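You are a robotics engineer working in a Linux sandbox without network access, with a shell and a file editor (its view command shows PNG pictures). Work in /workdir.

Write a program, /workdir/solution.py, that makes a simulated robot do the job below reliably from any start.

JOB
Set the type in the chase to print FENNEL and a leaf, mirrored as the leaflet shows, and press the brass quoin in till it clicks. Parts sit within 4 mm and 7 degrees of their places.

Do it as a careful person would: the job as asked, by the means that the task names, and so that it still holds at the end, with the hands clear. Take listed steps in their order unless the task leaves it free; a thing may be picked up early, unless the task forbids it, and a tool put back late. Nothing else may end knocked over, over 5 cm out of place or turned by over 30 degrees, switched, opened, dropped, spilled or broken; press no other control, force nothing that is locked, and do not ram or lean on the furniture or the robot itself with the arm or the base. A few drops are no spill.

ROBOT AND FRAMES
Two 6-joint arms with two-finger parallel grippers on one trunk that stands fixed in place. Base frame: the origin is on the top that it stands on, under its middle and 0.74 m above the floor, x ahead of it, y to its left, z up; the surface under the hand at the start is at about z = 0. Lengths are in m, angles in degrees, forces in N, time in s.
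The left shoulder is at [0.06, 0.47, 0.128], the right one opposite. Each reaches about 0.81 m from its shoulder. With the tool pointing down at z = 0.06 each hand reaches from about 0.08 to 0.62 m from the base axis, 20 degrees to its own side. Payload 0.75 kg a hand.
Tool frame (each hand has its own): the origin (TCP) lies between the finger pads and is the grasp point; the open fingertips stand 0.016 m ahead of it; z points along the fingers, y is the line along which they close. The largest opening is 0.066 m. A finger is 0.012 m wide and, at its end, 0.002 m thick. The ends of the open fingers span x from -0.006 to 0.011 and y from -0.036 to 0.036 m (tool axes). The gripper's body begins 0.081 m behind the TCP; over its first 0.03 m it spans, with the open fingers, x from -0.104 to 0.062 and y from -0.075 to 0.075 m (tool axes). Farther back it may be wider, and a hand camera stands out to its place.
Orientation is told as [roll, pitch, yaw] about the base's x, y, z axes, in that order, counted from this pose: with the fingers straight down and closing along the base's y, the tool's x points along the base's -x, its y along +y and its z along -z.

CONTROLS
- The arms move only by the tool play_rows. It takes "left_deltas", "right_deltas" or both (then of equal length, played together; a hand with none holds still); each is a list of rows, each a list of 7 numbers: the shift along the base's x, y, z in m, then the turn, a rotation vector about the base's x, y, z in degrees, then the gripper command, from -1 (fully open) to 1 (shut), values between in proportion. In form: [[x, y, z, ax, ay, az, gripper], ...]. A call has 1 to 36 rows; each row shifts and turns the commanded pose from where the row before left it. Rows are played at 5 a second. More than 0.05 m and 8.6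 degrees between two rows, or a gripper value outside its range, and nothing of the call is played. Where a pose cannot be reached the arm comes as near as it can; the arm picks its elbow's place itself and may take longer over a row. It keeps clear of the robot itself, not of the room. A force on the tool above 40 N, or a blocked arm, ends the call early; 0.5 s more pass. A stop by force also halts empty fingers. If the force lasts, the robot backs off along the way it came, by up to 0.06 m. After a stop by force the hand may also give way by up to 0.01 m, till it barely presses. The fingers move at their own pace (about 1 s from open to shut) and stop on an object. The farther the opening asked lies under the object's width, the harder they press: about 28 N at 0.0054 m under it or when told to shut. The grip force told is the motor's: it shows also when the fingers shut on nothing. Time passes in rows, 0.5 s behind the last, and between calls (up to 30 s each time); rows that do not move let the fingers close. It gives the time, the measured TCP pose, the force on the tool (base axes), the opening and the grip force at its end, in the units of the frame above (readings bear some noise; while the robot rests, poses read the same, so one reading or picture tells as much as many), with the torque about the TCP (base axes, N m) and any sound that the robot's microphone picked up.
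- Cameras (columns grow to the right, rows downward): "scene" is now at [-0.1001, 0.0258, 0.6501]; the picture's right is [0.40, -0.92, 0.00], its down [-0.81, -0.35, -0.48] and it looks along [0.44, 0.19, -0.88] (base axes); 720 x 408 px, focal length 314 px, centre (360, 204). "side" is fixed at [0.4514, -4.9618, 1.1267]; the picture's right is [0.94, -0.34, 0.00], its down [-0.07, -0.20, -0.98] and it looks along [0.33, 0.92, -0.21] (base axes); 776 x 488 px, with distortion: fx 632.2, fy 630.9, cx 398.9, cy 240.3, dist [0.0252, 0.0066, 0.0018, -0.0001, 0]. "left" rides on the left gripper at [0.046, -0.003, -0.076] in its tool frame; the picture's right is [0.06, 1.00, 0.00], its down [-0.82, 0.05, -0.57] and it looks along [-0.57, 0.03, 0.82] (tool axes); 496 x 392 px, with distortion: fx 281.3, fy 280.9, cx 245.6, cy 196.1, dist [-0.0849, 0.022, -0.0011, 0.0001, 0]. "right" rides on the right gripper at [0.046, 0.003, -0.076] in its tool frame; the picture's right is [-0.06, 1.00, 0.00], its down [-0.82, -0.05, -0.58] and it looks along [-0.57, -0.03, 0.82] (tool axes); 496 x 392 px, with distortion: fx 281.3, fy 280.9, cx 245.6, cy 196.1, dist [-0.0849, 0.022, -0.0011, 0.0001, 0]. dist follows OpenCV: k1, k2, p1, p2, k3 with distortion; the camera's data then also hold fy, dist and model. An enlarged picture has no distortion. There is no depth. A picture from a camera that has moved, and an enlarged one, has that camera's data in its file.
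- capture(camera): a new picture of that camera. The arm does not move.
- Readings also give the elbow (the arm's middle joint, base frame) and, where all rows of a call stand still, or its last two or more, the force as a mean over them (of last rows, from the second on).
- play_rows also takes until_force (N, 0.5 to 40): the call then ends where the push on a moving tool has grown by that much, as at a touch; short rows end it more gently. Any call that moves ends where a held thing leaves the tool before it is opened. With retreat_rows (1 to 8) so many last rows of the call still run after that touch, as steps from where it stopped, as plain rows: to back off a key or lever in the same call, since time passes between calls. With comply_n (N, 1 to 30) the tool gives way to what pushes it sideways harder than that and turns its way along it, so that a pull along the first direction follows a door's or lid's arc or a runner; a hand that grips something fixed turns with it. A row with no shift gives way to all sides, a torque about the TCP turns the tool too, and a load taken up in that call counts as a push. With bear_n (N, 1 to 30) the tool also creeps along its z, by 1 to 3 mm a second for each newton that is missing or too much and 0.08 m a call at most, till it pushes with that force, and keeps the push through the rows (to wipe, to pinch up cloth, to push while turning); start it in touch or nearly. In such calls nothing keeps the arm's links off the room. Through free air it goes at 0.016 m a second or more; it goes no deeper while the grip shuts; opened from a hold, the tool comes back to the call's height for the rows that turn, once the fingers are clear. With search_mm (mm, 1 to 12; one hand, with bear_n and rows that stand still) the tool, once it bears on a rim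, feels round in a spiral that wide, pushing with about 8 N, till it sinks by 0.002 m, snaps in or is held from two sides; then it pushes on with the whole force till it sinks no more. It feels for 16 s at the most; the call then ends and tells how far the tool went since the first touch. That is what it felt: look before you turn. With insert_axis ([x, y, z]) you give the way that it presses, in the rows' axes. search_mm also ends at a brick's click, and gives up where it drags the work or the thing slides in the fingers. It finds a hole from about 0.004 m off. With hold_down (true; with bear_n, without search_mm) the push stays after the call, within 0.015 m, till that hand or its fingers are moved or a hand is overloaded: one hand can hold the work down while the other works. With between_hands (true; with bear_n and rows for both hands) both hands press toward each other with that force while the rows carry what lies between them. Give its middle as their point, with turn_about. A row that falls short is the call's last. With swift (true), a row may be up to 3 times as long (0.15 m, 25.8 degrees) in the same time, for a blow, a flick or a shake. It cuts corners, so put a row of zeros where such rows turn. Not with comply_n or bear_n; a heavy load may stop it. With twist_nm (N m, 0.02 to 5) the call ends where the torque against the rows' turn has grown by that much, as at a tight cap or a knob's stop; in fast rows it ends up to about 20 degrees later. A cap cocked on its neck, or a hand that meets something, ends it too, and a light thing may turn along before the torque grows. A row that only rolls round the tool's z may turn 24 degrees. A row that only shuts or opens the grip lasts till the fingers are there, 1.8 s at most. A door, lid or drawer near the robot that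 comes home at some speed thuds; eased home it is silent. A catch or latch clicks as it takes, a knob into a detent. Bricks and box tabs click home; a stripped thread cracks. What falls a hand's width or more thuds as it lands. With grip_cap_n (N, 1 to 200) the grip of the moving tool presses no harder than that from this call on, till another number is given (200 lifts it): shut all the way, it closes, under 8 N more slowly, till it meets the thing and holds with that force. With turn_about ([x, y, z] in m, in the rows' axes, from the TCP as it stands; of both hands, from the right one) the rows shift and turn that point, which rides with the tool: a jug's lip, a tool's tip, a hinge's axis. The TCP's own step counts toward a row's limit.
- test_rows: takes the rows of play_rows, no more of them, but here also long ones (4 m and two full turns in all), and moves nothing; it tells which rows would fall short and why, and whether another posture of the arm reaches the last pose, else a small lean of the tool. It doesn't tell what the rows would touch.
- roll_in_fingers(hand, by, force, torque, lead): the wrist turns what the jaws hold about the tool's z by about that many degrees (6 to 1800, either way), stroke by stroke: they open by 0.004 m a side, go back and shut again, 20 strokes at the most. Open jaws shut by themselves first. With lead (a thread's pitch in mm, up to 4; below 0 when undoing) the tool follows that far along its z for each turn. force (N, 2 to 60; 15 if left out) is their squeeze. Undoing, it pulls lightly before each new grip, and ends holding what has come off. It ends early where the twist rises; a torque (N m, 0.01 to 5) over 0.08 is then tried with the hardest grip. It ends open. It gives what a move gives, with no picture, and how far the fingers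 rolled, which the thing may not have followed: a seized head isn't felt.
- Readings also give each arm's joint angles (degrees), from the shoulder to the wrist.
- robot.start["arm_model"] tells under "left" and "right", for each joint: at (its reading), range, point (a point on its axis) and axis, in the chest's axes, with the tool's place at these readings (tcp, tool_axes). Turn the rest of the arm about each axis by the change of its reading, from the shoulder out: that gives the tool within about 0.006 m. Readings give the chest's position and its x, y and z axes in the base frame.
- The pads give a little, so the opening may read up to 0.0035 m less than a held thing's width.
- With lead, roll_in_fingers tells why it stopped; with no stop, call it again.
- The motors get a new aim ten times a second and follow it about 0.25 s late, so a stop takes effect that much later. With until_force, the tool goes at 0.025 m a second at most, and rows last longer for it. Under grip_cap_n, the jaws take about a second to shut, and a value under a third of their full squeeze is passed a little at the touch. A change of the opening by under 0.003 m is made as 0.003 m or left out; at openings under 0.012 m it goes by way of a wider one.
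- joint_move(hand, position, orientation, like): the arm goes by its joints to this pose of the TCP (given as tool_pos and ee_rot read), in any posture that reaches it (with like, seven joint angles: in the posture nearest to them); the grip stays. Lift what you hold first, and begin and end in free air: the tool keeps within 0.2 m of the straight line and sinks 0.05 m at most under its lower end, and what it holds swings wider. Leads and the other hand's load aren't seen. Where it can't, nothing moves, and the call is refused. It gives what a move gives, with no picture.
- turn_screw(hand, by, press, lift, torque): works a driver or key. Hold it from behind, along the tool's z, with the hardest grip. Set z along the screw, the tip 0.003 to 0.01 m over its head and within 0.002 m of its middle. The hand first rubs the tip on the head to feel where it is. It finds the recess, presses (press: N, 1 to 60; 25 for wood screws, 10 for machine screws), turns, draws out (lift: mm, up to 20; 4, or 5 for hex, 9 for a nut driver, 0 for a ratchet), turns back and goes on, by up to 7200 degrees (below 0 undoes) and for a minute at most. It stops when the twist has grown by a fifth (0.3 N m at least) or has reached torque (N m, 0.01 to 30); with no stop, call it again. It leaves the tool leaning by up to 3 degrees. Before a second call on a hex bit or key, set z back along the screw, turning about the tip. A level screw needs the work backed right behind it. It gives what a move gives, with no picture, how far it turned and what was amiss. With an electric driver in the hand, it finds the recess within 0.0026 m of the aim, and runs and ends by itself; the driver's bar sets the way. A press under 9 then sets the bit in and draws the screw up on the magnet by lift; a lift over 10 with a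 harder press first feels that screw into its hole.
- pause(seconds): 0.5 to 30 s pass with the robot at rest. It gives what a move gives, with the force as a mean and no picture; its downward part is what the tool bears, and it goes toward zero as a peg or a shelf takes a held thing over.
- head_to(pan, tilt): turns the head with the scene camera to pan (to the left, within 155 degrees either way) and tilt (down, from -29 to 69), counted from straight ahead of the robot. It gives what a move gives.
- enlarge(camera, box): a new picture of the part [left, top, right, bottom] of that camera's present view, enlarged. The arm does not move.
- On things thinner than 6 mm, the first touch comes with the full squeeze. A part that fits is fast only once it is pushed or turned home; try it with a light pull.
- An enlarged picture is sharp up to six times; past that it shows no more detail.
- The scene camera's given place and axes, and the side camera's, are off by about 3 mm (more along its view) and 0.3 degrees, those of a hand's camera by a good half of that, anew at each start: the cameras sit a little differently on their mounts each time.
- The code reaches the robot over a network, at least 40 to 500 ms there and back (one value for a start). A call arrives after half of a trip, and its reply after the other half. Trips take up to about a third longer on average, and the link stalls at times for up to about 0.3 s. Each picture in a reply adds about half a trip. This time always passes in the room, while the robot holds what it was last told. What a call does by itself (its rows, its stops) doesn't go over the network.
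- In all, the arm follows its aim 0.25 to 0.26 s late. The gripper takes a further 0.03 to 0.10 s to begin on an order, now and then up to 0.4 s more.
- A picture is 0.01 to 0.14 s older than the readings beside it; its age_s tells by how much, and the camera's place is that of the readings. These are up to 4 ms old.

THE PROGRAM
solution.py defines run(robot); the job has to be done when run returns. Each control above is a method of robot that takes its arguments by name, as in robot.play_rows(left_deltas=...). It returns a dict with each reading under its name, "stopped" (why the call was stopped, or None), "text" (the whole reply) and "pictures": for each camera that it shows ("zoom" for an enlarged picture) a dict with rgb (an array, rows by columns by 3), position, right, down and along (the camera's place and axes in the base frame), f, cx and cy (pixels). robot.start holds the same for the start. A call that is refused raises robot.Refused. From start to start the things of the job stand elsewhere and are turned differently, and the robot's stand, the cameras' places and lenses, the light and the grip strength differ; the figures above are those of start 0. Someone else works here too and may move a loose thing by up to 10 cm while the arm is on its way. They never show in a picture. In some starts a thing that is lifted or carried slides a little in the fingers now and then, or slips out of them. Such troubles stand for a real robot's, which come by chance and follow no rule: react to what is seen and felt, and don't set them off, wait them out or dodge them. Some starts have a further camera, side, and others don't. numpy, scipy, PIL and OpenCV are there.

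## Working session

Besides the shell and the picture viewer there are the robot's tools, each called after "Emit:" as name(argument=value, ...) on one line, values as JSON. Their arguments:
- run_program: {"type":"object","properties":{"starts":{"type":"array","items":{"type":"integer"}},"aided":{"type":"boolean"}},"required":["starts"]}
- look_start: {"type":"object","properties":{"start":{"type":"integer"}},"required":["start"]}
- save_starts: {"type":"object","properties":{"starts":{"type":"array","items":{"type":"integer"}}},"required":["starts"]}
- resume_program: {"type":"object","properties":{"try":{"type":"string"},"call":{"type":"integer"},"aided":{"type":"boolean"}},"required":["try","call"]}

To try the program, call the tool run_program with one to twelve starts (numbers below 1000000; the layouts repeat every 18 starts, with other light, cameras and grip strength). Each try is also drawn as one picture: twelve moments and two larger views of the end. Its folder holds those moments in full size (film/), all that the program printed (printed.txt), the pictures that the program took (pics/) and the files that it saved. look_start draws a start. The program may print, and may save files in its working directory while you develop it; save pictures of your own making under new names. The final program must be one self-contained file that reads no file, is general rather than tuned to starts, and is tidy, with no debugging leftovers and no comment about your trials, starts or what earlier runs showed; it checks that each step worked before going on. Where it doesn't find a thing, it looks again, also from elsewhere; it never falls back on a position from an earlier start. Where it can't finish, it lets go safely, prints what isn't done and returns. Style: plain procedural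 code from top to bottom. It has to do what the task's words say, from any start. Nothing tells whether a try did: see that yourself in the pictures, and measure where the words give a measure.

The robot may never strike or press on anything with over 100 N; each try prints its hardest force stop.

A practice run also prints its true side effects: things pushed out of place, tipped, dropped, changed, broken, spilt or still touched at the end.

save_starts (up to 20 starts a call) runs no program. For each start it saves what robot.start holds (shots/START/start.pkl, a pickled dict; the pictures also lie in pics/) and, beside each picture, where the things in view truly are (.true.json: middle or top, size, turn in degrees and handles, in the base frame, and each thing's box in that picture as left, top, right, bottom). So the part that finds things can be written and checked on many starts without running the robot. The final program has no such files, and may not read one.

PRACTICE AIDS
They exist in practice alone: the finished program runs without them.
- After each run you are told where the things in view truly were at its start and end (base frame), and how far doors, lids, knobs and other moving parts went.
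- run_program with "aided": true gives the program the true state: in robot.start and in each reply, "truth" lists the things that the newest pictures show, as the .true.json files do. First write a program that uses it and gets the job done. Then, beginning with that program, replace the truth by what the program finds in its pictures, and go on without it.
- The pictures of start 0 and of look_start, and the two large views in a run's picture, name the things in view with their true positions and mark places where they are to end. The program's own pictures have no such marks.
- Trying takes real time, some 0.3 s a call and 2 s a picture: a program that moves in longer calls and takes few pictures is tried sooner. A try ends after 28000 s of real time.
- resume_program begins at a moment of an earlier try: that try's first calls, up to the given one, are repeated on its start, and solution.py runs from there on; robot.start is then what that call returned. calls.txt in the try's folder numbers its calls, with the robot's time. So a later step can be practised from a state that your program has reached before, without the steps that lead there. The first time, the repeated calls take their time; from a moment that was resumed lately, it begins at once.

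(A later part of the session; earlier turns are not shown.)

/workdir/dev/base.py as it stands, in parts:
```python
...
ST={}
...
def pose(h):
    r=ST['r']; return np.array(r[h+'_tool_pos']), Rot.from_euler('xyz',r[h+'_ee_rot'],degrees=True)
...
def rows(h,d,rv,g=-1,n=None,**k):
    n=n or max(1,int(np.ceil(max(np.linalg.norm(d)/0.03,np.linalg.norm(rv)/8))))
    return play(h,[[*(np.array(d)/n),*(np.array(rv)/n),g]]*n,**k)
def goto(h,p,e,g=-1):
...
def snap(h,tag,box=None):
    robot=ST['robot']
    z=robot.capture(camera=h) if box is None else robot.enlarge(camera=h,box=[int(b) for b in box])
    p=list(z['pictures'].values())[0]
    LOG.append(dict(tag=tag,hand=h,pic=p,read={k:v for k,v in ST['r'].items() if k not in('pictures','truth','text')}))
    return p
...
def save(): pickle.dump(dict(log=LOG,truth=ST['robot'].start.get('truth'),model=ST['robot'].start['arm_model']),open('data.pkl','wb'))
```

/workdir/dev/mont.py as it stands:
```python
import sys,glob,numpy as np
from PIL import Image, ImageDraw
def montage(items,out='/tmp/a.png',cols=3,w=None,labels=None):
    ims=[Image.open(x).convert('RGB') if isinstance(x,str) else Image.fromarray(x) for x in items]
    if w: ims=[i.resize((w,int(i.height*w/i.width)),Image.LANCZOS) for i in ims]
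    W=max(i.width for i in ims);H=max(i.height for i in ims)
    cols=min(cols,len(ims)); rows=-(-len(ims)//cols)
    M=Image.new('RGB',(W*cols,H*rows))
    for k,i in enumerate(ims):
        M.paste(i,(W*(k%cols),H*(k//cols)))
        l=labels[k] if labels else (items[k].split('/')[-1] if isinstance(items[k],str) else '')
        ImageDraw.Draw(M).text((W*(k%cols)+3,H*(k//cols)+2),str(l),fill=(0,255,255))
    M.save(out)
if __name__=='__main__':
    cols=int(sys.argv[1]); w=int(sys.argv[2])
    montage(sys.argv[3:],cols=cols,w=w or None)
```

Emit:
run_program(starts=[0], aided=true)

```text
start 0: the program ran to its end; ended at 282 s after 214 calls; force stops 0; side effects: none; picture: runs/005_start0/film.png
truly, at the start (base frame, m): leaf ornament block middle [0.218, 0.495, 0.012], turned -62.0 degrees; letter l block middle [0.37, -0.02, 0.012], turned 46.0 degrees; letter e block middle [0.278, -0.056, 0.012], turned 100.0 degrees; letter n block middle [0.366, 0.346, 0.012], turned 100.0 degrees; letter n block middle [0.104, 0.241, 0.012], turned 7.0 degrees; letter e block middle [0.229, -0.168, 0.012], turned -57.0 degrees; letter f block middle [0.33, 0.477, 0.012], turned -45.0 degrees; brass quoin middle [0.225, -0.099, 0.01], turned 19.0 degrees; letter t block middle [0.37, 0.22, 0.012], turned -90.0 degrees; yard calathea middle [0.673, -0.455, 0.095], turned -111.0 degrees; leaflet middle [0.576, 0.268, 0.133], turned -99.0 degrees; type chase middle [0.275, 0.15, 0.011], turned -90.0 degrees; letter h block middle [0.37, 0.08, 0.012], turned -90.0 degrees
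truly, at the end (base frame, m): leaf ornament block middle [0.218, 0.495, 0.012], turned -62.0 degrees; letter l block middle [0.37, -0.02, 0.012], turned 46.0 degrees; letter e block middle [0.278, -0.056, 0.012], turned 100.0 degrees; letter n block middle [0.366, 0.346, 0.012], turned 100.0 degrees; letter n block middle [0.104, 0.241, 0.012], turned 7.0 degrees; letter e block middle [0.229, -0.168, 0.012], turned -57.0 degrees; letter f block middle [0.33, 0.477, 0.012], turned -45.0 degrees; brass quoin middle [0.225, -0.099, 0.01], turned 19.0 degrees; letter t block middle [0.37, 0.22, 0.012], turned -90.0 degrees; type chase middle [0.275, 0.15, 0.011], turned -90.0 degrees; leaflet middle [0.576, 0.268, 0.133], turned -99.0 degrees; letter h block middle [0.37, 0.08, 0.012], turned -90.0 degrees; yard calathea middle [0.673, -0.455, 0.095], turned -111.0 degrees
```

```bash
cd /workdir; python3 -c "
import pickle,sys; sys.path.insert(0,'dev')
from mont import montage
D=pickle.load(open('runs/005_start0/data.pkl','rb'))['log']
L=[d for d in D if not d['tag'].startswith('fing') and d['tag'].endswith('z')]
montage([d['pic']['rgb'] for d in L],cols=8,w=200,labels=[d['tag'] for d in L])
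L=[d for d in D if d['tag'].startswith('fing')]; L=L[::2]+L[1::2]
montage([d['pic']['rgb'] for d in L],'/tmp/b.png',cols=5,w=320,labels=[d['tag']+' '+str(d['read']['left_opening']) for d in L])
"
```

```text
(no output)
```

View /tmp/a.png

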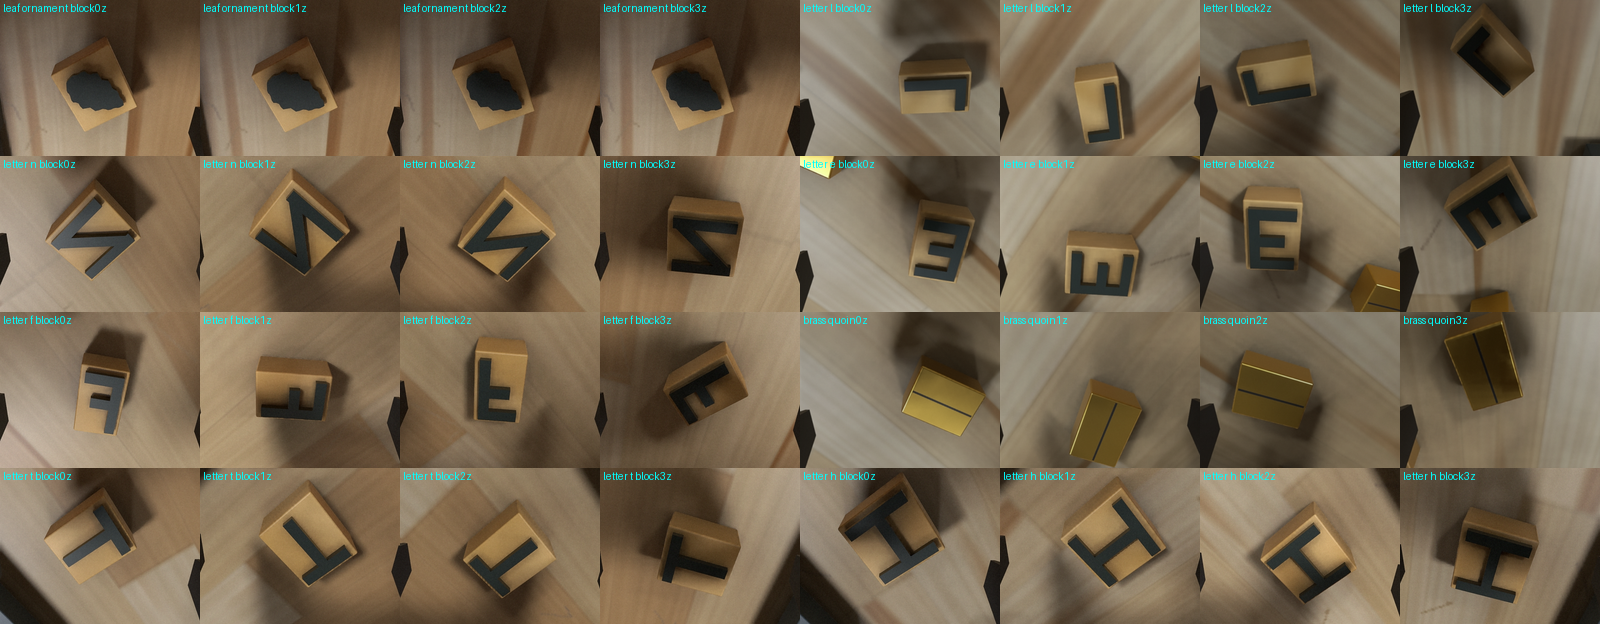

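View /tmp/b.png

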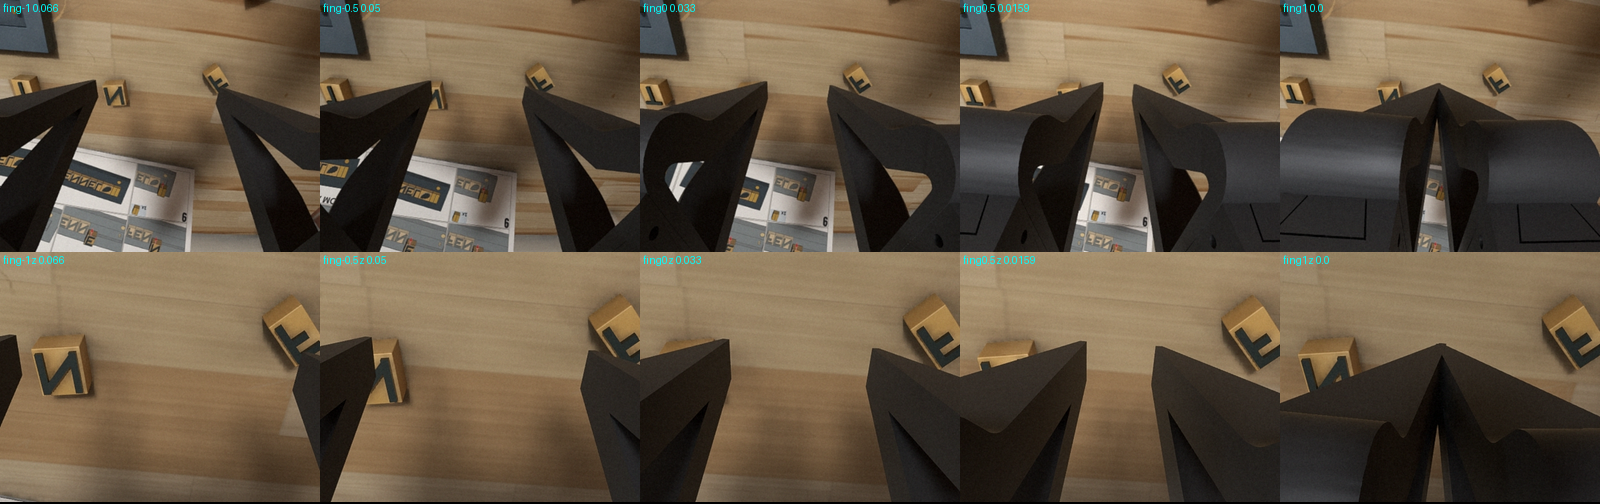

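```bash
cd /workdir; python3 -c "
import pickle,sys,numpy as np; sys.path.insert(0,'dev')
from mont import montage
from scipy.ndimage import gaussian_filter
D=pickle.load(open('runs/005_start0/data.pkl','rb'))['log']
for d in D[:8:2]: print(d['tag'],d['read']['left_tool_pos'],d['read']['left_ee_rot'],d['read']['left_joint angles'],[ (k,v) for k,v in d['read'].items() if 'allow' in k or 'short' in k])
print(D[0]['read'].keys())
L=[d for d in D if d['tag'] in ('letter f block0z','letter f block3z','letter n block3z','brass quoin1z','brass quoin3z')]
out=[]
for mode in range(3):
  for d in L:
    f=gaussian_filter(d['pic']['rgb'].astype(float),(1,1,0))+6
    if mode==0: o=d['pic']['rgb']
    elif mode==1: o=np.clip(np.log(f[...,0]/f[...,2])*150+60,0,255).astype(np.uint8)
    else: o=np.clip(np.log(f[...,0]/f[...,1])*400+100,0,255).astype(np.uint8)
    out.append(o if o.ndim==3 else np.dstack([o]*3))
montage(out,cols=5,w=320)
"
```

```text
leaf ornament block0 [0.2171, 0.4951, 0.077] [0.3, -0.3, -94.4] [-9.5, -32.0, 0.0, 149.2, 0.3, 62.6, -104.1] [("left joints allow a turn about the tool's z of", [0.0, 0.0])]
leaf ornament block1 [0.2165, 0.4951, 0.076] [0.0, -0.4, -94.3] [-9.5, -31.7, 0.0, 149.3, 0.4, 62.5, -104.0] [("left joints allow a turn about the tool's z of", [0.0, 0.0])]
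leaf ornament block2 [0.2171, 0.4951, 0.0758] [0.1, -0.4, -87.9] [-9.5, -31.7, 0.0, 149.3, 0.4, 62.3, -97.6] [("left joints allow a turn about the tool's z of", [0.0, 0.0])]
leaf ornament block3 [0.2168, 0.4951, 0.0754] [0.0, -0.4, -87.9] [-9.5, -31.6, 0.0, 149.4, 0.4, 62.2, -97.6] [("left joints allow a turn about the tool's z of", [0.0, 0.0])]
dict_keys(['stopped', 'clock', 'left_tool_pos', 'left_ee_rot', 'left_wrist_force', 'left_mean force', 'left_moment', 'left_opening', 'left_gripper_force', 'left_joint angles', 'left_elbow', 'right_tool_pos', 'right_ee_rot', 'right_wrist_force', 'right_mean force', 'right_moment', 'right_opening', 'right_gripper_force', 'right_joint angles', 'right_elbow', "left joints allow a turn about the tool's z of", 'chest position', 'chest axes', 'head pan, tilt'])
```

View /tmp/a.png

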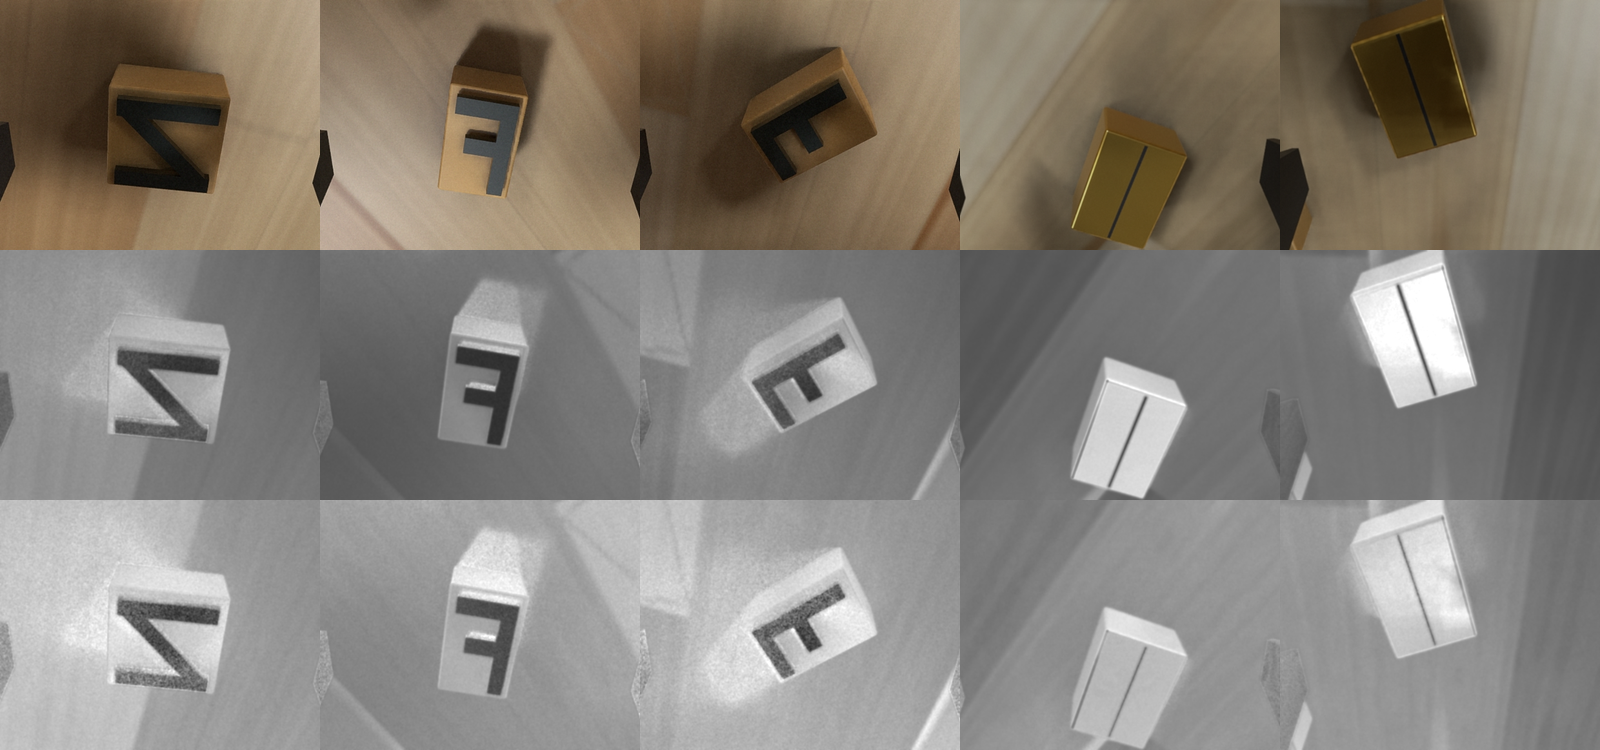

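```bash
cd /workdir; cat dev/base.py > solution.py; cat >> solution.py <<'EOF'
def run(robot):
    ST['robot']=robot; ST['r']=robot.start
    goto('left',[0.33,0.3,0.12],[0,0,0]); rows('left',[0,0,0],[0,0,0])
    p0,R0=pose('left')
    def test(p,yaw,lean,show=False):
        p=np.array(p); R1=Rot.from_euler('z',yaw,degrees=True)*Rot.from_euler('y',lean,degrees=True)
        mid=np.array([0.33,0.3,0.1])
        R=[[*(mid-p0),*(R0.inv()).as_rotvec(degrees=True),-1],[0,0,0,0,0,yaw/2,-1],[0,0,0,0,0,yaw/2,-1],[0,0,0,*(R1*Rot.from_euler('z',-yaw,degrees=True)).as_rotvec(degrees=True),-1],[*(p+[0,0,0.06]-mid),0,0,0,-1],[0,0,-0.06,0,0,0,-1]]
        t=time.time()
        r=robot.test_rows(left_deltas=[list(map(float,x)) for x in R])
        if show: print(r)
        return r
    test([0.3,0.3,0.03],0,0,True)
    test([0.2,0.47,0.03],0,0,True)
    test([0.3,-0.2,0.03],0,0,True)
    test([0.06,0.06,0.03],0,0,True)
    test([0.06,0.06,0.03],-90,0,True)
    test([0.3,0.3,0.03],170,0,True)
    print(ST['r']['clock'],rows('left',[0,0,0],[0,0,0])['clock'])
EOF
```

```text
(no output)
```

Emit:
run_program(starts=[0])

```text
start 0: the program ran to its end; ended at 6 s after 10 calls; force stops 0; side effects: none; picture: runs/006_start0/film.png
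truly, at the start (base frame, m): leaf ornament block middle [0.218, 0.495, 0.012], turned -62.0 degrees; letter l block middle [0.37, -0.02, 0.012], turned 46.0 degrees; letter e block middle [0.278, -0.056, 0.012], turned 100.0 degrees; letter n block middle [0.366, 0.346, 0.012], turned 100.0 degrees; letter n block middle [0.104, 0.241, 0.012], turned 7.0 degrees; letter e block middle [0.229, -0.168, 0.012], turned -57.0 degrees; letter f block middle [0.33, 0.477, 0.012], turned -45.0 degrees; brass quoin middle [0.225, -0.099, 0.01], turned 19.0 degrees; letter t block middle [0.37, 0.22, 0.012], turned -90.0 degrees; yard calathea middle [0.673, -0.455, 0.095], turned -111.0 degrees; leaflet middle [0.576, 0.268, 0.133], turned -99.0 degrees; type chase middle [0.275, 0.15, 0.011], turned -90.0 degrees; letter h block middle [0.37, 0.08, 0.012], turned -90.0 degrees
truly, at the end (base frame, m): leaf ornament block middle [0.218, 0.495, 0.012], turned -62.0 degrees; letter l block middle [0.37, -0.02, 0.012], turned 46.0 degrees; letter e block middle [0.278, -0.056, 0.012], turned 100.0 degrees; letter n block middle [0.366, 0.346, 0.012], turned 100.0 degrees; letter n block middle [0.104, 0.241, 0.012], turned 7.0 degrees; letter e block middle [0.229, -0.168, 0.012], turned -57.0 degrees; letter f block middle [0.33, 0.477, 0.012], turned -45.0 degrees; brass quoin middle [0.225, -0.099, 0.01], turned 19.0 degrees; letter t block middle [0.37, 0.22, 0.012], turned -90.0 degrees; type chase middle [0.275, 0.15, 0.011], turned -90.0 degrees; leaflet middle [0.576, 0.268, 0.133], turned -99.0 degrees; letter h block middle [0.37, 0.08, 0.012], turned -90.0 degrees; yard calathea middle [0.673, -0.455, 0.095], turned -111.0 degrees
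{'stopped': None, 'text': 'every row is in reach', 'every row is in reach': '', 'pictures': {}}
{'stopped': None, 'text': 'every row is in reach', 'every row is in reach': '', 'pictures': {}}
{'stopped': None, 'text': 'left hand would fall short: row 5, 6 (row 5: the arm is stretched; short by 0.143 m and 0.0 degrees; no clear posture reaches the last pose from here)', 'left hand would fall short': 'row 5, 6 (row 5: the arm is stretched; short by 0.143 m and 0.0 degrees; no clear posture reaches the last pose from here)', 'pictures': {}}
{'stopped': None, 'text': "left hand would fall short: row 6 (row 6: the arm would meet the robot's body; short by 0.023 m and 0.0 degrees; no clear posture reaches the last pose from here; it does with the tool turned by [-30.0, 0.0, 0.0] degrees about the base axes)", 'left hand would fall short': "row 6 (row 6: the arm would meet the robot's body; short by 0.023 m and 0.0 degrees; no clear posture reaches the last pose from here; it does with the tool turned by [-30.0, 0.0, 0.0] degrees about the base axes)", 'pictures': {}}
{'stopped': None, 'text': "left hand would fall short: row 6 (row 6: the arm would meet the robot's body; short by 0.015 m and 0.0 degrees; no clear posture reaches the last pose from here; it does with the tool turned by [0.0, 30.0, 0.0] degrees about the base axes)", 'left hand would fall short': "row 6 (row 6: the arm would meet the robot's body; short by 0.015 m and 0.0 degrees; no clear posture reaches the last pose from here; it does with the tool turned by [0.0, 30.0, 0.0] degrees about the base axes)", 'pictures': {}}
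{'stopped': None, 'text': 'left hand would fall short: row 3, 4, 5, 6 (row 3: joint 6 at its end (1 is at the shoulder); short by 0.002 m and 26.0 degrees; another posture of the arm reaches the last pose)', 'left hand would fall short': 'row 3, 4, 5, 6 (row 3: joint 6 at its end (1 is at the shoulder); short by 0.002 m and 26.0 degrees; another posture of the arm reaches the last pose)', 'pictures': {}}
3.7 6.1
```

```bash
cd /workdir; cat runs/006_start0/printed.txt; cat runs/006_start0/calls.txt
```

```text
{'stopped': None, 'text': 'every row is in reach', 'every row is in reach': '', 'pictures': {}}
{'stopped': None, 'text': 'every row is in reach', 'every row is in reach': '', 'pictures': {}}
{'stopped': None, 'text': 'left hand would fall short: row 5, 6 (row 5: the arm is stretched; short by 0.143 m and 0.0 degrees; no clear posture reaches the last pose from here)', 'left hand would fall short': 'row 5, 6 (row 5: the arm is stretched; short by 0.143 m and 0.0 degrees; no clear posture reaches the last pose from here)', 'pictures': {}}
{'stopped': None, 'text': "left hand would fall short: row 6 (row 6: the arm would meet the robot's body; short by 0.023 m and 0.0 degrees; no clear posture reaches the last pose from here; it does with the tool turned by [-30.0, 0.0, 0.0] degrees about the base axes)", 'left hand would fall short': "row 6 (row 6: the arm would meet the robot's body; short by 0.023 m and 0.0 degrees; no clear posture reaches the last pose from here; it does with the tool turned by [-30.0, 0.0, 0.0] degrees about the base axes)", 'pictures': {}}
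{'stopped': None, 'text': "left hand would fall short: row 6 (row 6: the arm would meet the robot's body; short by 0.015 m and 0.0 degrees; no clear posture reaches the last pose from here; it does with the tool turned by [0.0, 30.0, 0.0] degrees about the base axes)", 'left hand would fall short': "row 6 (row 6: the arm would meet the robot's body; short by 0.015 m and 0.0 degrees; no clear posture reaches the last pose from here; it does with the tool turned by [0.0, 30.0, 0.0] degrees about the base axes)", 'pictures': {}}
{'stopped': None, 'text': 'left hand would fall short: row 3, 4, 5, 6 (row 3: joint 6 at its end (1 is at the shoulder); short by 0.002 m and 26.0 degrees; another posture of the arm reaches the last pose)', 'left hand would fall short': 'row 3, 4, 5, 6 (row 3: joint 6 at its end (1 is at the shoulder); short by 0.002 m and 26.0 degrees; another posture of the arm reaches the last pose)', 'pictures': {}}
3.7 6.1
1 1.9 s play_rows
2 2.8 s play_rows
3 3.7 s play_rows
4 4.0 s test_rows
5 4.2 s test_rows
6 4.5 s test_rows
7 4.7 s test_rows
8 4.9 s test_rows
9 5.2 s test_rows
10 6.1 s play_rows
```

```bash
cd /workdir; cat dev/base.py > solution.py; cat >> solution.py <<'EOF'
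import re
def run(robot):
    ST['robot']=robot; ST['r']=robot.start
    goto('left',[0.33,0.3,0.12],[0,0,0]); rows('left',[0,0,0],[0,0,0])
    p0,R0=pose('left')
    def test(p,j7,lean,g=-0.4):
        p=np.array(p); az=np.degrees(np.arctan2(p[1]-.47,p[0]-.06)); yaw=az+j7
        mid=np.array([0.06+0.35*np.cos(np.radians(az)),0.47+0.35*np.sin(np.radians(az)),0.1])
        R1=Rot.from_euler('z',yaw,degrees=True)*Rot.from_euler('y',lean,degrees=True)
        R=[[*(mid-p0),*(Rot.from_euler('z',az,degrees=True)*R0.inv()).as_rotvec(degrees=True),g],[0,0,0,0,0,j7,g],[0,0,0,*(R1*Rot.from_euler('z',-yaw,degrees=True)).as_rotvec(degrees=True),g],[*(p+[0,0,0.06]-mid),0,0,0,g],[0,0,-0.06,0,0,0,g]]
        t=robot.test_rows(left_deltas=[list(map(float,x)) for x in R])['text']
        if 'every row' in t: return ' . '
        m=re.search(r'row (\d): ([^;]*)',t); RE.add(m[2]); return m[1]+('b' if 'body' in m[2] else 's' if 'stretch' in m[2] else 'j' if 'joint' in m[2] else 'o')+' '
    RE=set()
    J=[-165,-135,-105,-75,-45,-15,15,45,75,105,135,165]
    for lean in (0,25,-25):
        print('base lean',lean)
        for r in (0.12,0.14,0.16,0.18,0.2,0.22):
            print(r,''.join(test([0.06+r*0.5,0.47-r*0.866,0.028],j,lean) for j in J))
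    for lean in (0,25,-25):
        print('pole lean',lean)
        for p in ((0.08,0.014),(0.083,0.053),(0.052,0.075),(0.01,0.118),(0.1,0.018),(0.12,0.03),(0.14,0.0)):
            print(p,''.join(test([*p,0.028],j,lean) for j in J))
    print(RE)
EOF
```

```text
(no output)
```

Emit:
run_program(starts=[0])

```text
start 0: the program ran to its end; ended at 114 s after 471 calls; force stops 0; side effects: none; picture: runs/007_start0/film.png
truly, at the start (base frame, m): leaf ornament block middle [0.218, 0.495, 0.012], turned -62.0 degrees; letter l block middle [0.37, -0.02, 0.012], turned 46.0 degrees; letter e block middle [0.278, -0.056, 0.012], turned 100.0 degrees; letter n block middle [0.366, 0.346, 0.012], turned 100.0 degrees; letter n block middle [0.104, 0.241, 0.012], turned 7.0 degrees; letter e block middle [0.229, -0.168, 0.012], turned -57.0 degrees; letter f block middle [0.33, 0.477, 0.012], turned -45.0 degrees; brass quoin middle [0.225, -0.099, 0.01], turned 19.0 degrees; letter t block middle [0.37, 0.22, 0.012], turned -90.0 degrees; yard calathea middle [0.673, -0.455, 0.095], turned -111.0 degrees; leaflet middle [0.576, 0.268, 0.133], turned -99.0 degrees; type chase middle [0.275, 0.15, 0.011], turned -90.0 degrees; letter h block middle [0.37, 0.08, 0.012], turned -90.0 degrees
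truly, at the end (base frame, m): leaf ornament block middle [0.218, 0.495, 0.012], turned -62.0 degrees; letter l block middle [0.37, -0.02, 0.012], turned 46.0 degrees; letter e block middle [0.278, -0.056, 0.012], turned 100.0 degrees; letter n block middle [0.366, 0.346, 0.012], turned 100.0 degrees; letter n block middle [0.104, 0.241, 0.012], turned 7.0 degrees; letter e block middle [0.229, -0.168, 0.012], turned -57.0 degrees; letter f block middle [0.33, 0.477, 0.012], turned -45.0 degrees; brass quoin middle [0.225, -0.099, 0.01], turned 19.0 degrees; letter t block middle [0.37, 0.22, 0.012], turned -90.0 degrees; type chase middle [0.275, 0.15, 0.011], turned -90.0 degrees; leaflet middle [0.576, 0.268, 0.133], turned -99.0 degrees; letter h block middle [0.37, 0.08, 0.012], turned -90.0 degrees; yard calathea middle [0.673, -0.455, 0.095], turned -111.0 degrees
base lean 0
0.12 4b 4b 4b 4b 4b 5b 4b 4b 4b 4b 4b 5b 
0.14 5b 4b 4b 4b 5b  . 5b 4b 4b 4b 5b 5b 
0.16  . 5b 5b 5b  .  .  . 5b 5b 5b  .  . 
0.18  .  .  .  .  .  .  .  .  .  .  .  . 
0.2  .  .  .  .  .  .  .  .  .  .  .  . 
0.22  .  .  .  .  .  .  .  .  .  .  .  . 
base lean 25
0.12 4b 4b 4b 4b 4b  . 4b 4b 4b 4b 4b 4b 
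0.14 4b 4b 4b 4b 5b  .  . 4b 4b 4b 5b 4b 
0.16 4b 5b 5b 5b  .  .  .  . 5b 5b 5b 4b 
0.18 5b 5b  .  .  .  .  .  .  . 5b 5b 5b 
0.2 5b  .  .  .  .  .  .  .  .  .  . 5b 
0.22 5b  .  .  .  .  .  .  .  .  .  . 5b 
base lean -25
0.12 4b 4b 4b 4b 4b 5b 4b 4b 4b 4b 4b  . 
0.14  . 4b 4b 4b 5b 5b 5b 4b 4b 4b  .  . 
0.16  .  . 5b 5b 5b 5b 5b 5b 5b 5b  .  . 
0.18  .  .  . 5b 5b 5b 5b 5b  .  .  .  . 
0.2  .  .  .  .  . 5b  .  .  .  .  .  . 
0.22  .  .  .  .  .  .  .  .  .  .  .  . 
pole lean 0
(0.08, 0.014) 5b 5b 4b 4b 5b 5b 5b 5b  .  . 5b 5b 
(0.083, 0.053) 5b 5b  . 4b 5b  . 5b 5b  .  .  .  . 
(0.052, 0.075) 5b 5b 5b  . 4b  . 5b 5b 5b  .  .  . 
(0.01, 0.118) 2b 2b 2b 2b 2b 2b 5b  .  .  .  .  . 
(0.1, 0.018) 5b  . 5b 5b  . 5b 5b  .  .  .  . 5b 
(0.12, 0.03)  .  .  .  .  .  .  .  .  .  .  .  . 
(0.14, 0.0)  .  .  .  .  .  .  .  .  .  .  .  . 
pole lean 25
(0.08, 0.014) 5b 4b 4b 4b 3b 4b 5b 5b  .  . 5b 5b 
(0.083, 0.053) 5b 5b 5b 4b 3b 5b 5b 5b  .  .  .  . 
(0.052, 0.075)  . 5b 4b 5b 3b 3b 4b 5b 5b  .  .  . 
(0.01, 0.118) 2b 2b 2b 2b 2b 2b 5b  .  .  .  .  . 
(0.1, 0.018) 5b 5b 4b 4b 3b 5b  .  .  .  .  .  . 
(0.12, 0.03)  .  . 5b 4b  .  .  .  .  .  .  .  . 
(0.14, 0.0)  .  . 4b 4b  .  .  .  .  .  .  .  . 
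pole lean -25
(0.08, 0.014) 5b 5b  .  .  . 5b 5b 4b 5b 4b 5b 4b 
(0.083, 0.053) 5b 5b  .  .  .  . 5b 5b 5b 5b 5b 5b 
(0.052, 0.075) 4b 5b 5b  .  .  .  . 5b 5b 5b 4b 5b 
(0.01, 0.118) 2b 2b 2b 2b 2b 2b  .  .  .  .  . 5b 
(0.1, 0.018)  .  .  .  .  .  . 5b 5b 5b 5b 5b 5b 
(0.12, 0.03)  .  .  .  .  .  .  .  .  .  .  .  . 
(0.14, 0.0)  .  .  .  .  .  .  .  .  .  .  .  . 
{"the arm would meet the robot's body"}
```

```bash
cd /workdir; head -14 runs/007_start0/printed.txt
```

```text
base lean 0
0.12 4b 4b 4b 4b 4b 5b 4b 4b 4b 4b 4b 5b 
0.14 5b 4b 4b 4b 5b  . 5b 4b 4b 4b 5b 5b 
0.16  . 5b 5b 5b  .  .  . 5b 5b 5b  .  . 
0.18  .  .  .  .  .  .  .  .  .  .  .  . 
0.2  .  .  .  .  .  .  .  .  .  .  .  . 
0.22  .  .  .  .  .  .  .  .  .  .  .  . 
base lean 25
0.12 4b 4b 4b 4b 4b  . 4b 4b 4b 4b 4b 4b 
0.14 4b 4b 4b 4b 5b  .  . 4b 4b 4b 5b 4b 
0.16 4b 5b 5b 5b  .  .  .  . 5b 5b 5b 4b 
0.18 5b 5b  .  .  .  .  .  .  . 5b 5b 5b 
0.2 5b  .  .  .  .  .  .  .  .  .  . 5b 
0.22 5b  .  .  .  .  .  .  .  .  .  . 5b 
```

```bash
cd /workdir; cat > dev/truth.py <<'EOF'
import json,numpy as np
def layout(s):
    th={}
    for c in ['scene','left','right','side']:
        try: t=json.load(open(f'/workdir/shots/{s%18}/pics/000_{c}.true.json'))
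        except FileNotFoundError: continue
        for x in t['things']: th.setdefault((x['name'],tuple(x['centre'])),x)
    return list(th.values())
EOF
python3 -c "
import sys,numpy as np,pickle; sys.path.insert(0,'dev')
from truth import layout
for s in range(18):
    T=layout(s); lf=[t for t in T if t['name']=='leaflet'][0]; B=[t for t in T if 'block' in t['name'] or 'quoin' in t['name']]
    a=np.radians(lf['yaw']); ex=np.array([np.cos(a),np.sin(a)]); ey=np.array([-np.sin(a),np.cos(a)])
    def dl(p):
        d=np.array(p[:2])-lf['centre'][:2]; return np.hypot(max(abs(d@ex)-.21,0),max(abs(d@ey)-.0965,0))
    P=np.array([b['centre'][:2] for b in B]); D=np.linalg.norm(P[:,None]-P,axis=2)+np.eye(len(P))
    M=[b for b in B if ' t ' not in b['name'] and ' h ' not in b['name']]
    print(s,'leaflet',np.sort([round(dl(b['centre']),3) for b in M])[:2],'pair',D.min().round(3),'pole',np.linalg.norm(P,axis=1).min().round(3),'base',np.linalg.norm(np.abs(P)-[.06,.47],axis=1).min().round(3),'minreach',np.linalg.norm(np.abs(P)-[.06,.47],axis=1).max().round(3))
D=pickle.load(open('runs/004_start0/data.pkl','rb'))['log']
print([d['read']['left_joint angles'] for d in D if d['tag']=='letter l block'])
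"
cat dev/base.py > solution.py; cat >> solution.py <<'EOF'
def run(robot):
    ST['robot']=robot; ST['r']=robot.start
    TR=[]
    goto('right',[0.27,-0.47,0.25],[0,0,0])
    for y in (0.52,0.40,0.28,0.16,0.04):
        goto('left',[0.27,y,0.25],[0,0,-90]); snap('left','survey')
        if y==0.28: snap('left','surveyz',[140,70,350,236])
    goto('left',[0.27,0.45,0.25],[0,0,-90])
    for y in (-0.40,-0.28,-0.16,-0.04):
        goto('right',[0.27,y,0.25],[0,0,90]); snap('right','survey')
        if y==-0.28: snap('right','surveyz',[140,70,350,236])
    save()
EOF
```

```text
0 leaflet [0.123 0.123] pair 0.068 pole 0.246 base 0.16 minreach 0.546
1 leaflet [0.134 0.171] pair 0.056 pole 0.133 base 0.184 minreach 0.54
2 leaflet [0.075 0.09 ] pair 0.061 pole 0.103 base 0.144 minreach 0.534
3 leaflet [0.192 0.21 ] pair 0.06 pole 0.102 base 0.295 minreach 0.538
4 leaflet [0.118 0.158] pair 0.047 pole 0.098 base 0.228 minreach 0.488
5 leaflet [0.071 0.106] pair 0.064 pole 0.098 base 0.193 minreach 0.556
6 leaflet [0.083 0.123] pair 0.055 pole 0.196 base 0.293 minreach 0.538
7 leaflet [0.128 0.136] pair 0.06 pole 0.178 base 0.233 minreach 0.57
8 leaflet [0.093 0.13 ] pair 0.06 pole 0.093 base 0.132 minreach 0.457
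9 leaflet [0.111 0.167] pair 0.065 pole 0.143 base 0.145 minreach 0.471
10 leaflet [0.107 0.155] pair 0.063 pole 0.081 base 0.215 minreach 0.489
11 leaflet [0.095 0.099] pair 0.057 pole 0.091 base 0.133 minreach 0.493
12 leaflet [0.089 0.108] pair 0.059 pole 0.158 base 0.232 minreach 0.583
13 leaflet [0.067 0.189] pair 0.059 pole 0.099 base 0.178 minreach 0.47
14 leaflet [0.082 0.165] pair 0.08 pole 0.292 base 0.231 minreach 0.538
15 leaflet [0.04  0.094] pair 0.065 pole 0.098 base 0.209 minreach 0.588
16 leaflet [0.092 0.198] pair 0.076 pole 0.17 base 0.215 minreach 0.538
17 leaflet [0.143 0.183] pair 0.076 pole 0.13 base 0.253 minreach 0.565
[[55.4, 55.5, 0.0, 38.0, -0.2, 89.5, 101.6]]
```

Emit:
run_program(starts=[2,3,4,8,10,13,14,15])

```text
start 2: the program ran to its end; ended at 44 s after 33 calls; force stops 0; side effects: none; picture: runs/008_start2/film.png
truly, at the start (base frame, m): leaf ornament block middle [0.2, 0.437, 0.012], turned 141.0 degrees; letter l block middle [0.084, 0.06, 0.012], turned 63.0 degrees; letter e block middle [0.34, 0.015, 0.012], turned -107.0 degrees; letter n block middle [0.083, 0.287, 0.012], turned -96.0 degrees; letter n block middle [0.33, 0.248, 0.012], turned -154.0 degrees; letter e block middle [0.348, -0.098, 0.012], turned -53.0 degrees; letter f block middle [0.09, 0.121, 0.012], turned -154.0 degrees; brass quoin middle [0.111, -0.175, 0.01], turned 142.0 degrees; yard calathea middle [0.573, -0.505, 0.095], turned -111.0 degrees; leaflet middle [0.504, 0.235, 0.133], turned -84.0 degrees; yard fern middle [0.58, 0.7, 0.1], turned -178.0 degrees; letter t block middle [0.27, 0.17, 0.012], turned -90.0 degrees
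truly, at the end (base frame, m): leaf ornament block middle [0.2, 0.437, 0.012], turned 141.0 degrees; letter l block middle [0.084, 0.06, 0.012], turned 63.0 degrees; letter e block middle [0.34, 0.015, 0.012], turned -107.0 degrees; letter n block middle [0.083, 0.287, 0.012], turned -96.0 degrees; letter n block middle [0.33, 0.248, 0.012], turned -154.0 degrees; letter e block middle [0.348, -0.098, 0.012], turned -53.0 degrees; letter f block middle [0.09, 0.121, 0.012], turned -154.0 degrees; brass quoin middle [0.111, -0.175, 0.01], turned 142.0 degrees; letter h block middle [0.27, 0.03, 0.012], turned -90.0 degrees; type chase middle [0.175, 0.1, 0.011], turned -90.0 degrees; letter t block middle [0.27, 0.17, 0.012], turned -90.0 degrees; leaflet middle [0.504, 0.235, 0.133], turned -84.0 degrees; yard fern middle [0.58, 0.7, 0.1], turned -178.0 degrees

start 3: the program ran to its end; ended at 43 s after 33 calls; force stops 0; side effects: none; picture: runs/008_start3/film.png
truly, at the start (base frame, m): leaf ornament block middle [0.117, 0.076, 0.012], turned -58.0 degrees; letter l block middle [0.148, -0.029, 0.012], turned 27.0 degrees; letter e block middle [0.197, -0.207, 0.012], turned -68.0 degrees; letter n block middle [0.104, 0.151, 0.012], turned -83.0 degrees; letter n block middle [0.336, 0.341, 0.012], turned 2.0 degrees; letter e block middle [0.1, 0.018, 0.012], turned -179.0 degrees; letter f block middle [0.282, 0.276, 0.012], turned -101.0 degrees; brass quoin middle [0.283, -0.125, 0.01], turned -51.0 degrees; letter h block middle [0.37, 0.03, 0.012], turned -90.0 degrees; type chase middle [0.275, 0.1, 0.011], turned -90.0 degrees; letter t block middle [0.37, 0.17, 0.012], turned -90.0 degrees; leaflet middle [0.595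, 0.181, 0.133], turned -103.0 degrees
truly, at the end (base frame, m): leaf ornament block middle [0.117, 0.076, 0.012], turned -58.0 degrees; letter l block middle [0.148, -0.029, 0.012], turned 27.0 degrees; letter e block middle [0.197, -0.207, 0.012], turned -68.0 degrees; letter n block middle [0.104, 0.151, 0.012], turned -83.0 degrees; letter n block middle [0.336, 0.341, 0.012], turned 2.0 degrees; letter e block middle [0.1, 0.018, 0.012], turned -179.0 degrees; letter f block middle [0.282, 0.276, 0.012], turned -101.0 degrees; brass quoin middle [0.283, -0.125, 0.01], turned -51.0 degrees; letter h block middle [0.37, 0.03, 0.012], turned -90.0 degrees; type chase middle [0.275, 0.1, 0.011], turned -90.0 degrees; letter t block middle [0.37, 0.17, 0.012], turned -90.0 degrees; leaflet middle [0.595, 0.181, 0.133], turned -103.0 degrees

start 4: the program ran to its end; ended at 39 s after 33 calls; force stops 0; side effects: none; picture: runs/008_start4/film.png
truly, at the start (base frame, m): leaf ornament block middle [0.066, 0.143, 0.012], turned 42.0 degrees; letter l block middle [0.083, 0.053, 0.012], turned 18.0 degrees; letter e block middle [0.273, 0.08, 0.012], turned 108.0 degrees; letter n block middle [0.208, 0.265, 0.012], turned 83.0 degrees; letter n block middle [0.271, 0.217, 0.012], turned 23.0 degrees; letter e block middle [0.18, -0.275, 0.012], turned -75.0 degrees; letter f block middle [0.154, 0.262, 0.012], turned 57.0 degrees; brass quoin middle [0.035, -0.096, 0.01], turned 37.0 degrees; yard calathea middle [0.573, -0.505, 0.095], turned -111.0 degrees; letter t block middle [0.27, 0.17, 0.012], turned -90.0 degrees; leaflet middle [0.514, 0.141, 0.133], turned -106.0 degrees; type chase middle [0.175, 0.1, 0.011], turned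 -90.0 degrees; letter h block middle [0.27, 0.03, 0.012], turned -90.0 degrees
truly, at the end (base frame, m): leaf ornament block middle [0.066, 0.143, 0.012], turned 42.0 degrees; letter l block middle [0.083, 0.053, 0.012], turned 18.0 degrees; letter e block middle [0.273, 0.08, 0.012], turned 108.0 degrees; letter n block middle [0.208, 0.265, 0.012], turned 83.0 degrees; letter n block middle [0.271, 0.217, 0.012], turned 23.0 degrees; letter e block middle [0.18, -0.275, 0.012], turned -75.0 degrees; letter f block middle [0.154, 0.262, 0.012], turned 57.0 degrees; brass quoin middle [0.035, -0.096, 0.01], turned 37.0 degrees; letter h block middle [0.27, 0.03, 0.012], turned -90.0 degrees; type chase middle [0.175, 0.1, 0.011], turned -90.0 degrees; letter t block middle [0.27, 0.17, 0.012], turned -90.0 degrees; leaflet middle [0.514, 0.141, 0.133], turned -106.0 degrees; yard fern middle [0.58, 0.7, 0.1], turned -178.0 degrees

start 8: the program ran to its end; ended at 43 s after 34 calls; force stops 0; side effects: none; picture: runs/008_start8/film.png
truly, at the start (base frame, m): leaf ornament block middle [0.124, 0.354, 0.012], turned -68.0 degrees; letter l block middle [0.092, 0.014, 0.012], turned -107.0 degrees; letter e block middle [0.312, 0.111, 0.012], turned -179.0 degrees; letter n block middle [0.377, 0.387, 0.012], turned -98.0 degrees; letter n block middle [0.403, 0.269, 0.012], turned 53.0 degrees; letter e block middle [0.099, -0.132, 0.012], turned -143.0 degrees; letter f block middle [0.134, 0.135, 0.012], turned 26.0 degrees; brass quoin middle [0.306, -0.12, 0.01], turned 72.0 degrees; yard calathea middle [0.623, -0.505, 0.095], turned -111.0 degrees; letter t block middle [0.32, 0.17, 0.012], turned -90.0 degrees; leaflet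 middle [0.586, 0.182, 0.133], turned -95.0 degrees
truly, at the end (base frame, m): leaf ornament block middle [0.124, 0.354, 0.012], turned -68.0 degrees; letter l block middle [0.092, 0.014, 0.012], turned -107.0 degrees; letter e block middle [0.312, 0.111, 0.012], turned -179.0 degrees; letter n block middle [0.377, 0.387, 0.012], turned -98.0 degrees; letter n block middle [0.403, 0.269, 0.012], turned 53.0 degrees; letter e block middle [0.099, -0.132, 0.012], turned -143.0 degrees; letter f block middle [0.134, 0.135, 0.012], turned 26.0 degrees; brass quoin middle [0.306, -0.12, 0.01], turned 72.0 degrees; letter h block middle [0.32, 0.03, 0.012], turned -90.0 degrees; type chase middle [0.225, 0.1, 0.011], turned -90.0 degrees; letter t block middle [0.32, 0.17, 0.012], turned -90.0 degrees; leaflet middle [0.586, 0.182, 0.133], turned -95.0 degrees

start 10: the program ran to its end; ended at 39 s after 33 calls; force stops 0; side effects: none; picture: runs/008_start10/film.png
truly, at the start (base frame, m): leaf ornament block middle [0.327, 0.083, 0.012], turned -149.0 degrees; letter l block middle [0.209, -0.191, 0.012], turned -46.0 degrees; letter e block middle [0.26, -0.228, 0.012], turned 27.0 degrees; letter n block middle [0.01, 0.118, 0.012], turned -79.0 degrees; letter n block middle [0.08, 0.014, 0.012], turned -148.0 degrees; letter e block middle [0.055, -0.255, 0.012], turned 169.0 degrees; letter f block middle [0.051, 0.215, 0.012], turned -66.0 degrees; brass quoin middle [0.317, -0.054, 0.01], turned 31.0 degrees; letter h block middle [0.27, 0.03, 0.012], turned -90.0 degrees; letter t block middle [0.27, 0.17, 0.012], turned -90.0 degrees; leaflet middle [0.518, 0.156, 0.133], turned -74.0 degrees; type chase middle [0.175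, 0.1, 0.011], turned -90.0 degrees
truly, at the end (base frame, m): leaf ornament block middle [0.327, 0.083, 0.012], turned -149.0 degrees; letter l block middle [0.209, -0.191, 0.012], turned -46.0 degrees; letter e block middle [0.26, -0.228, 0.012], turned 27.0 degrees; letter n block middle [0.01, 0.118, 0.012], turned -79.0 degrees; letter n block middle [0.08, 0.014, 0.012], turned -148.0 degrees; letter e block middle [0.055, -0.255, 0.012], turned 169.0 degrees; letter f block middle [0.051, 0.215, 0.012], turned -66.0 degrees; brass quoin middle [0.317, -0.054, 0.01], turned 31.0 degrees; letter h block middle [0.27, 0.03, 0.012], turned -90.0 degrees; type chase middle [0.175, 0.1, 0.011], turned -90.0 degrees; letter t block middle [0.27, 0.17, 0.012], turned -90.0 degrees; leaflet middle [0.518, 0.156, 0.133], turned -74.0 degrees; yard fern middle [0.58, 0.7, 0.1], turned -178.0 degrees

start 13: the program ran to its end; ended at 32 s after 33 calls; force stops 0; side effects: none; picture: runs/008_start13/film.png
truly, at the start (base frame, m): leaf ornament block middle [0.21, 0.238, 0.012], turned -128.0 degrees; letter l block middle [0.125, -0.084, 0.012], turned -145.0 degrees; letter e block middle [0.319, -0.078, 0.012], turned -59.0 degrees; letter n block middle [0.079, 0.293, 0.012], turned 71.0 degrees; letter n block middle [0.387, 0.268, 0.012], turned 6.0 degrees; letter e block middle [0.093, -0.034, 0.012], turned 86.0 degrees; letter f block middle [0.236, 0.322, 0.012], turned -169.0 degrees; brass quoin middle [0.155, -0.281, 0.01], turned 164.0 degrees; yard calathea middle [0.623, -0.555, 0.095], turned -111.0 degrees; letter t block middle [0.32, 0.12, 0.012], turned -90.0 degrees; leaflet middle [0.573, 0.142, 0.133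], turned -81.0 degrees; yard fern middle [0.63, 0.65, 0.1], turned -178.0 degrees
truly, at the end (base frame, m): leaf ornament block middle [0.21, 0.238, 0.012], turned -128.0 degrees; letter l block middle [0.125, -0.084, 0.012], turned -145.0 degrees; letter e block middle [0.319, -0.078, 0.012], turned -59.0 degrees; letter n block middle [0.079, 0.293, 0.012], turned 71.0 degrees; letter n block middle [0.387, 0.268, 0.012], turned 6.0 degrees; letter e block middle [0.093, -0.034, 0.012], turned 86.0 degrees; letter f block middle [0.236, 0.322, 0.012], turned -169.0 degrees; brass quoin middle [0.155, -0.281, 0.01], turned 164.0 degrees; letter h block middle [0.32, -0.02, 0.012], turned -90.0 degrees; type chase middle [0.225, 0.05, 0.011], turned -90.0 degrees; letter t block middle [0.32, 0.12, 0.012], turned -90.0 degrees; leaflet middle [0.573, 0.142, 0.133], turned -81.0 degrees

start 14: the program ran to its end; ended at 39 s after 34 calls; force stops 0; side effects: none; picture: runs/008_start14/film.png
truly, at the start (base frame, m): letter l block middle [0.283, -0.071, 0.012], turned -126.0 degrees; letter e block middle [0.267, -0.28, 0.012], turned -46.0 degrees; letter n block middle [0.289, 0.44, 0.012], turned 118.0 degrees; letter n block middle [0.408, 0.256, 0.012], turned 149.0 degrees; letter f block middle [0.269, 0.33, 0.012], turned -90.0 degrees; brass quoin middle [0.387, -0.048, 0.01], turned -178.0 degrees; letter h block middle [0.37, 0.03, 0.012], turned -90.0 degrees; type chase middle [0.275, 0.1, 0.011], turned -90.0 degrees; letter t block middle [0.37, 0.17, 0.012], turned -90.0 degrees; leaflet middle [0.624, 0.096, 0.133], turned -78.0 degrees
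truly, at the end (base frame, m): leaf ornament block middle [0.108, 0.184, 0.012], turned -12.0 degrees; letter l block middle [0.283, -0.071, 0.012], turned -126.0 degrees; letter e block middle [0.267, -0.28, 0.012], turned -46.0 degrees; letter n block middle [0.289, 0.44, 0.012], turned 118.0 degrees; letter n block middle [0.408, 0.256, 0.012], turned 149.0 degrees; letter e block middle [0.155, -0.057, 0.012], turned 72.0 degrees; letter f block middle [0.269, 0.33, 0.012], turned -90.0 degrees; brass quoin middle [0.387, -0.048, 0.01], turned -178.0 degrees; letter h block middle [0.37, 0.03, 0.012], turned -90.0 degrees; type chase middle [0.275, 0.1, 0.011], turned -90.0 degrees; letter t block middle [0.37, 0.17, 0.012], turned -90.0 degrees; leaflet middle [0.624, 0.096, 0.133], turned -78.0 degrees

start 15: the program ran to its end; ended at 34 s after 33 calls; force stops 0; side effects: none; picture: runs/008_start15/film.png
truly, at the start (base frame, m): leaf ornament block middle [0.101, 0.086, 0.012], turned 121.0 degrees; letter l block middle [0.25, -0.202, 0.012], turned 84.0 degrees; letter e block middle [0.234, -0.354, 0.012], turned 21.0 degrees; letter n block middle [0.273, 0.207, 0.012], turned -84.0 degrees; letter n block middle [0.036, 0.256, 0.012], turned 172.0 degrees; letter e block middle [0.028, -0.094, 0.012], turned -173.0 degrees; letter f block middle [0.374, 0.026, 0.012], turned 80.0 degrees; brass quoin middle [0.427, -0.011, 0.01], turned -125.0 degrees; letter h block middle [0.32, -0.02, 0.012], turned -90.0 degrees; leaflet middle [0.569, 0.139, 0.133], turned -92.0 degrees; letter t block middle [0.32, 0.12, 0.012], turned -90.0 degrees; type chase middle [0.225, 0.05, 0.011], turned -90.0 degrees
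truly, at the end (base frame, m): leaf ornament block middle [0.101, 0.086, 0.012], turned 121.0 degrees; letter l block middle [0.25, -0.202, 0.012], turned 84.0 degrees; letter e block middle [0.234, -0.354, 0.012], turned 21.0 degrees; letter n block middle [0.273, 0.207, 0.012], turned -84.0 degrees; letter n block middle [0.036, 0.256, 0.012], turned 172.0 degrees; letter e block middle [0.028, -0.094, 0.012], turned -173.0 degrees; letter f block middle [0.374, 0.026, 0.012], turned 80.0 degrees; brass quoin middle [0.427, -0.011, 0.01], turned -125.0 degrees; letter h block middle [0.32, -0.02, 0.012], turned -90.0 degrees; type chase middle [0.225, 0.05, 0.011], turned -90.0 degrees; letter t block middle [0.32, 0.12, 0.012], turned -90.0 degrees; leaflet middle [0.569, 0.139, 0.133], turned -92.0 degrees
```

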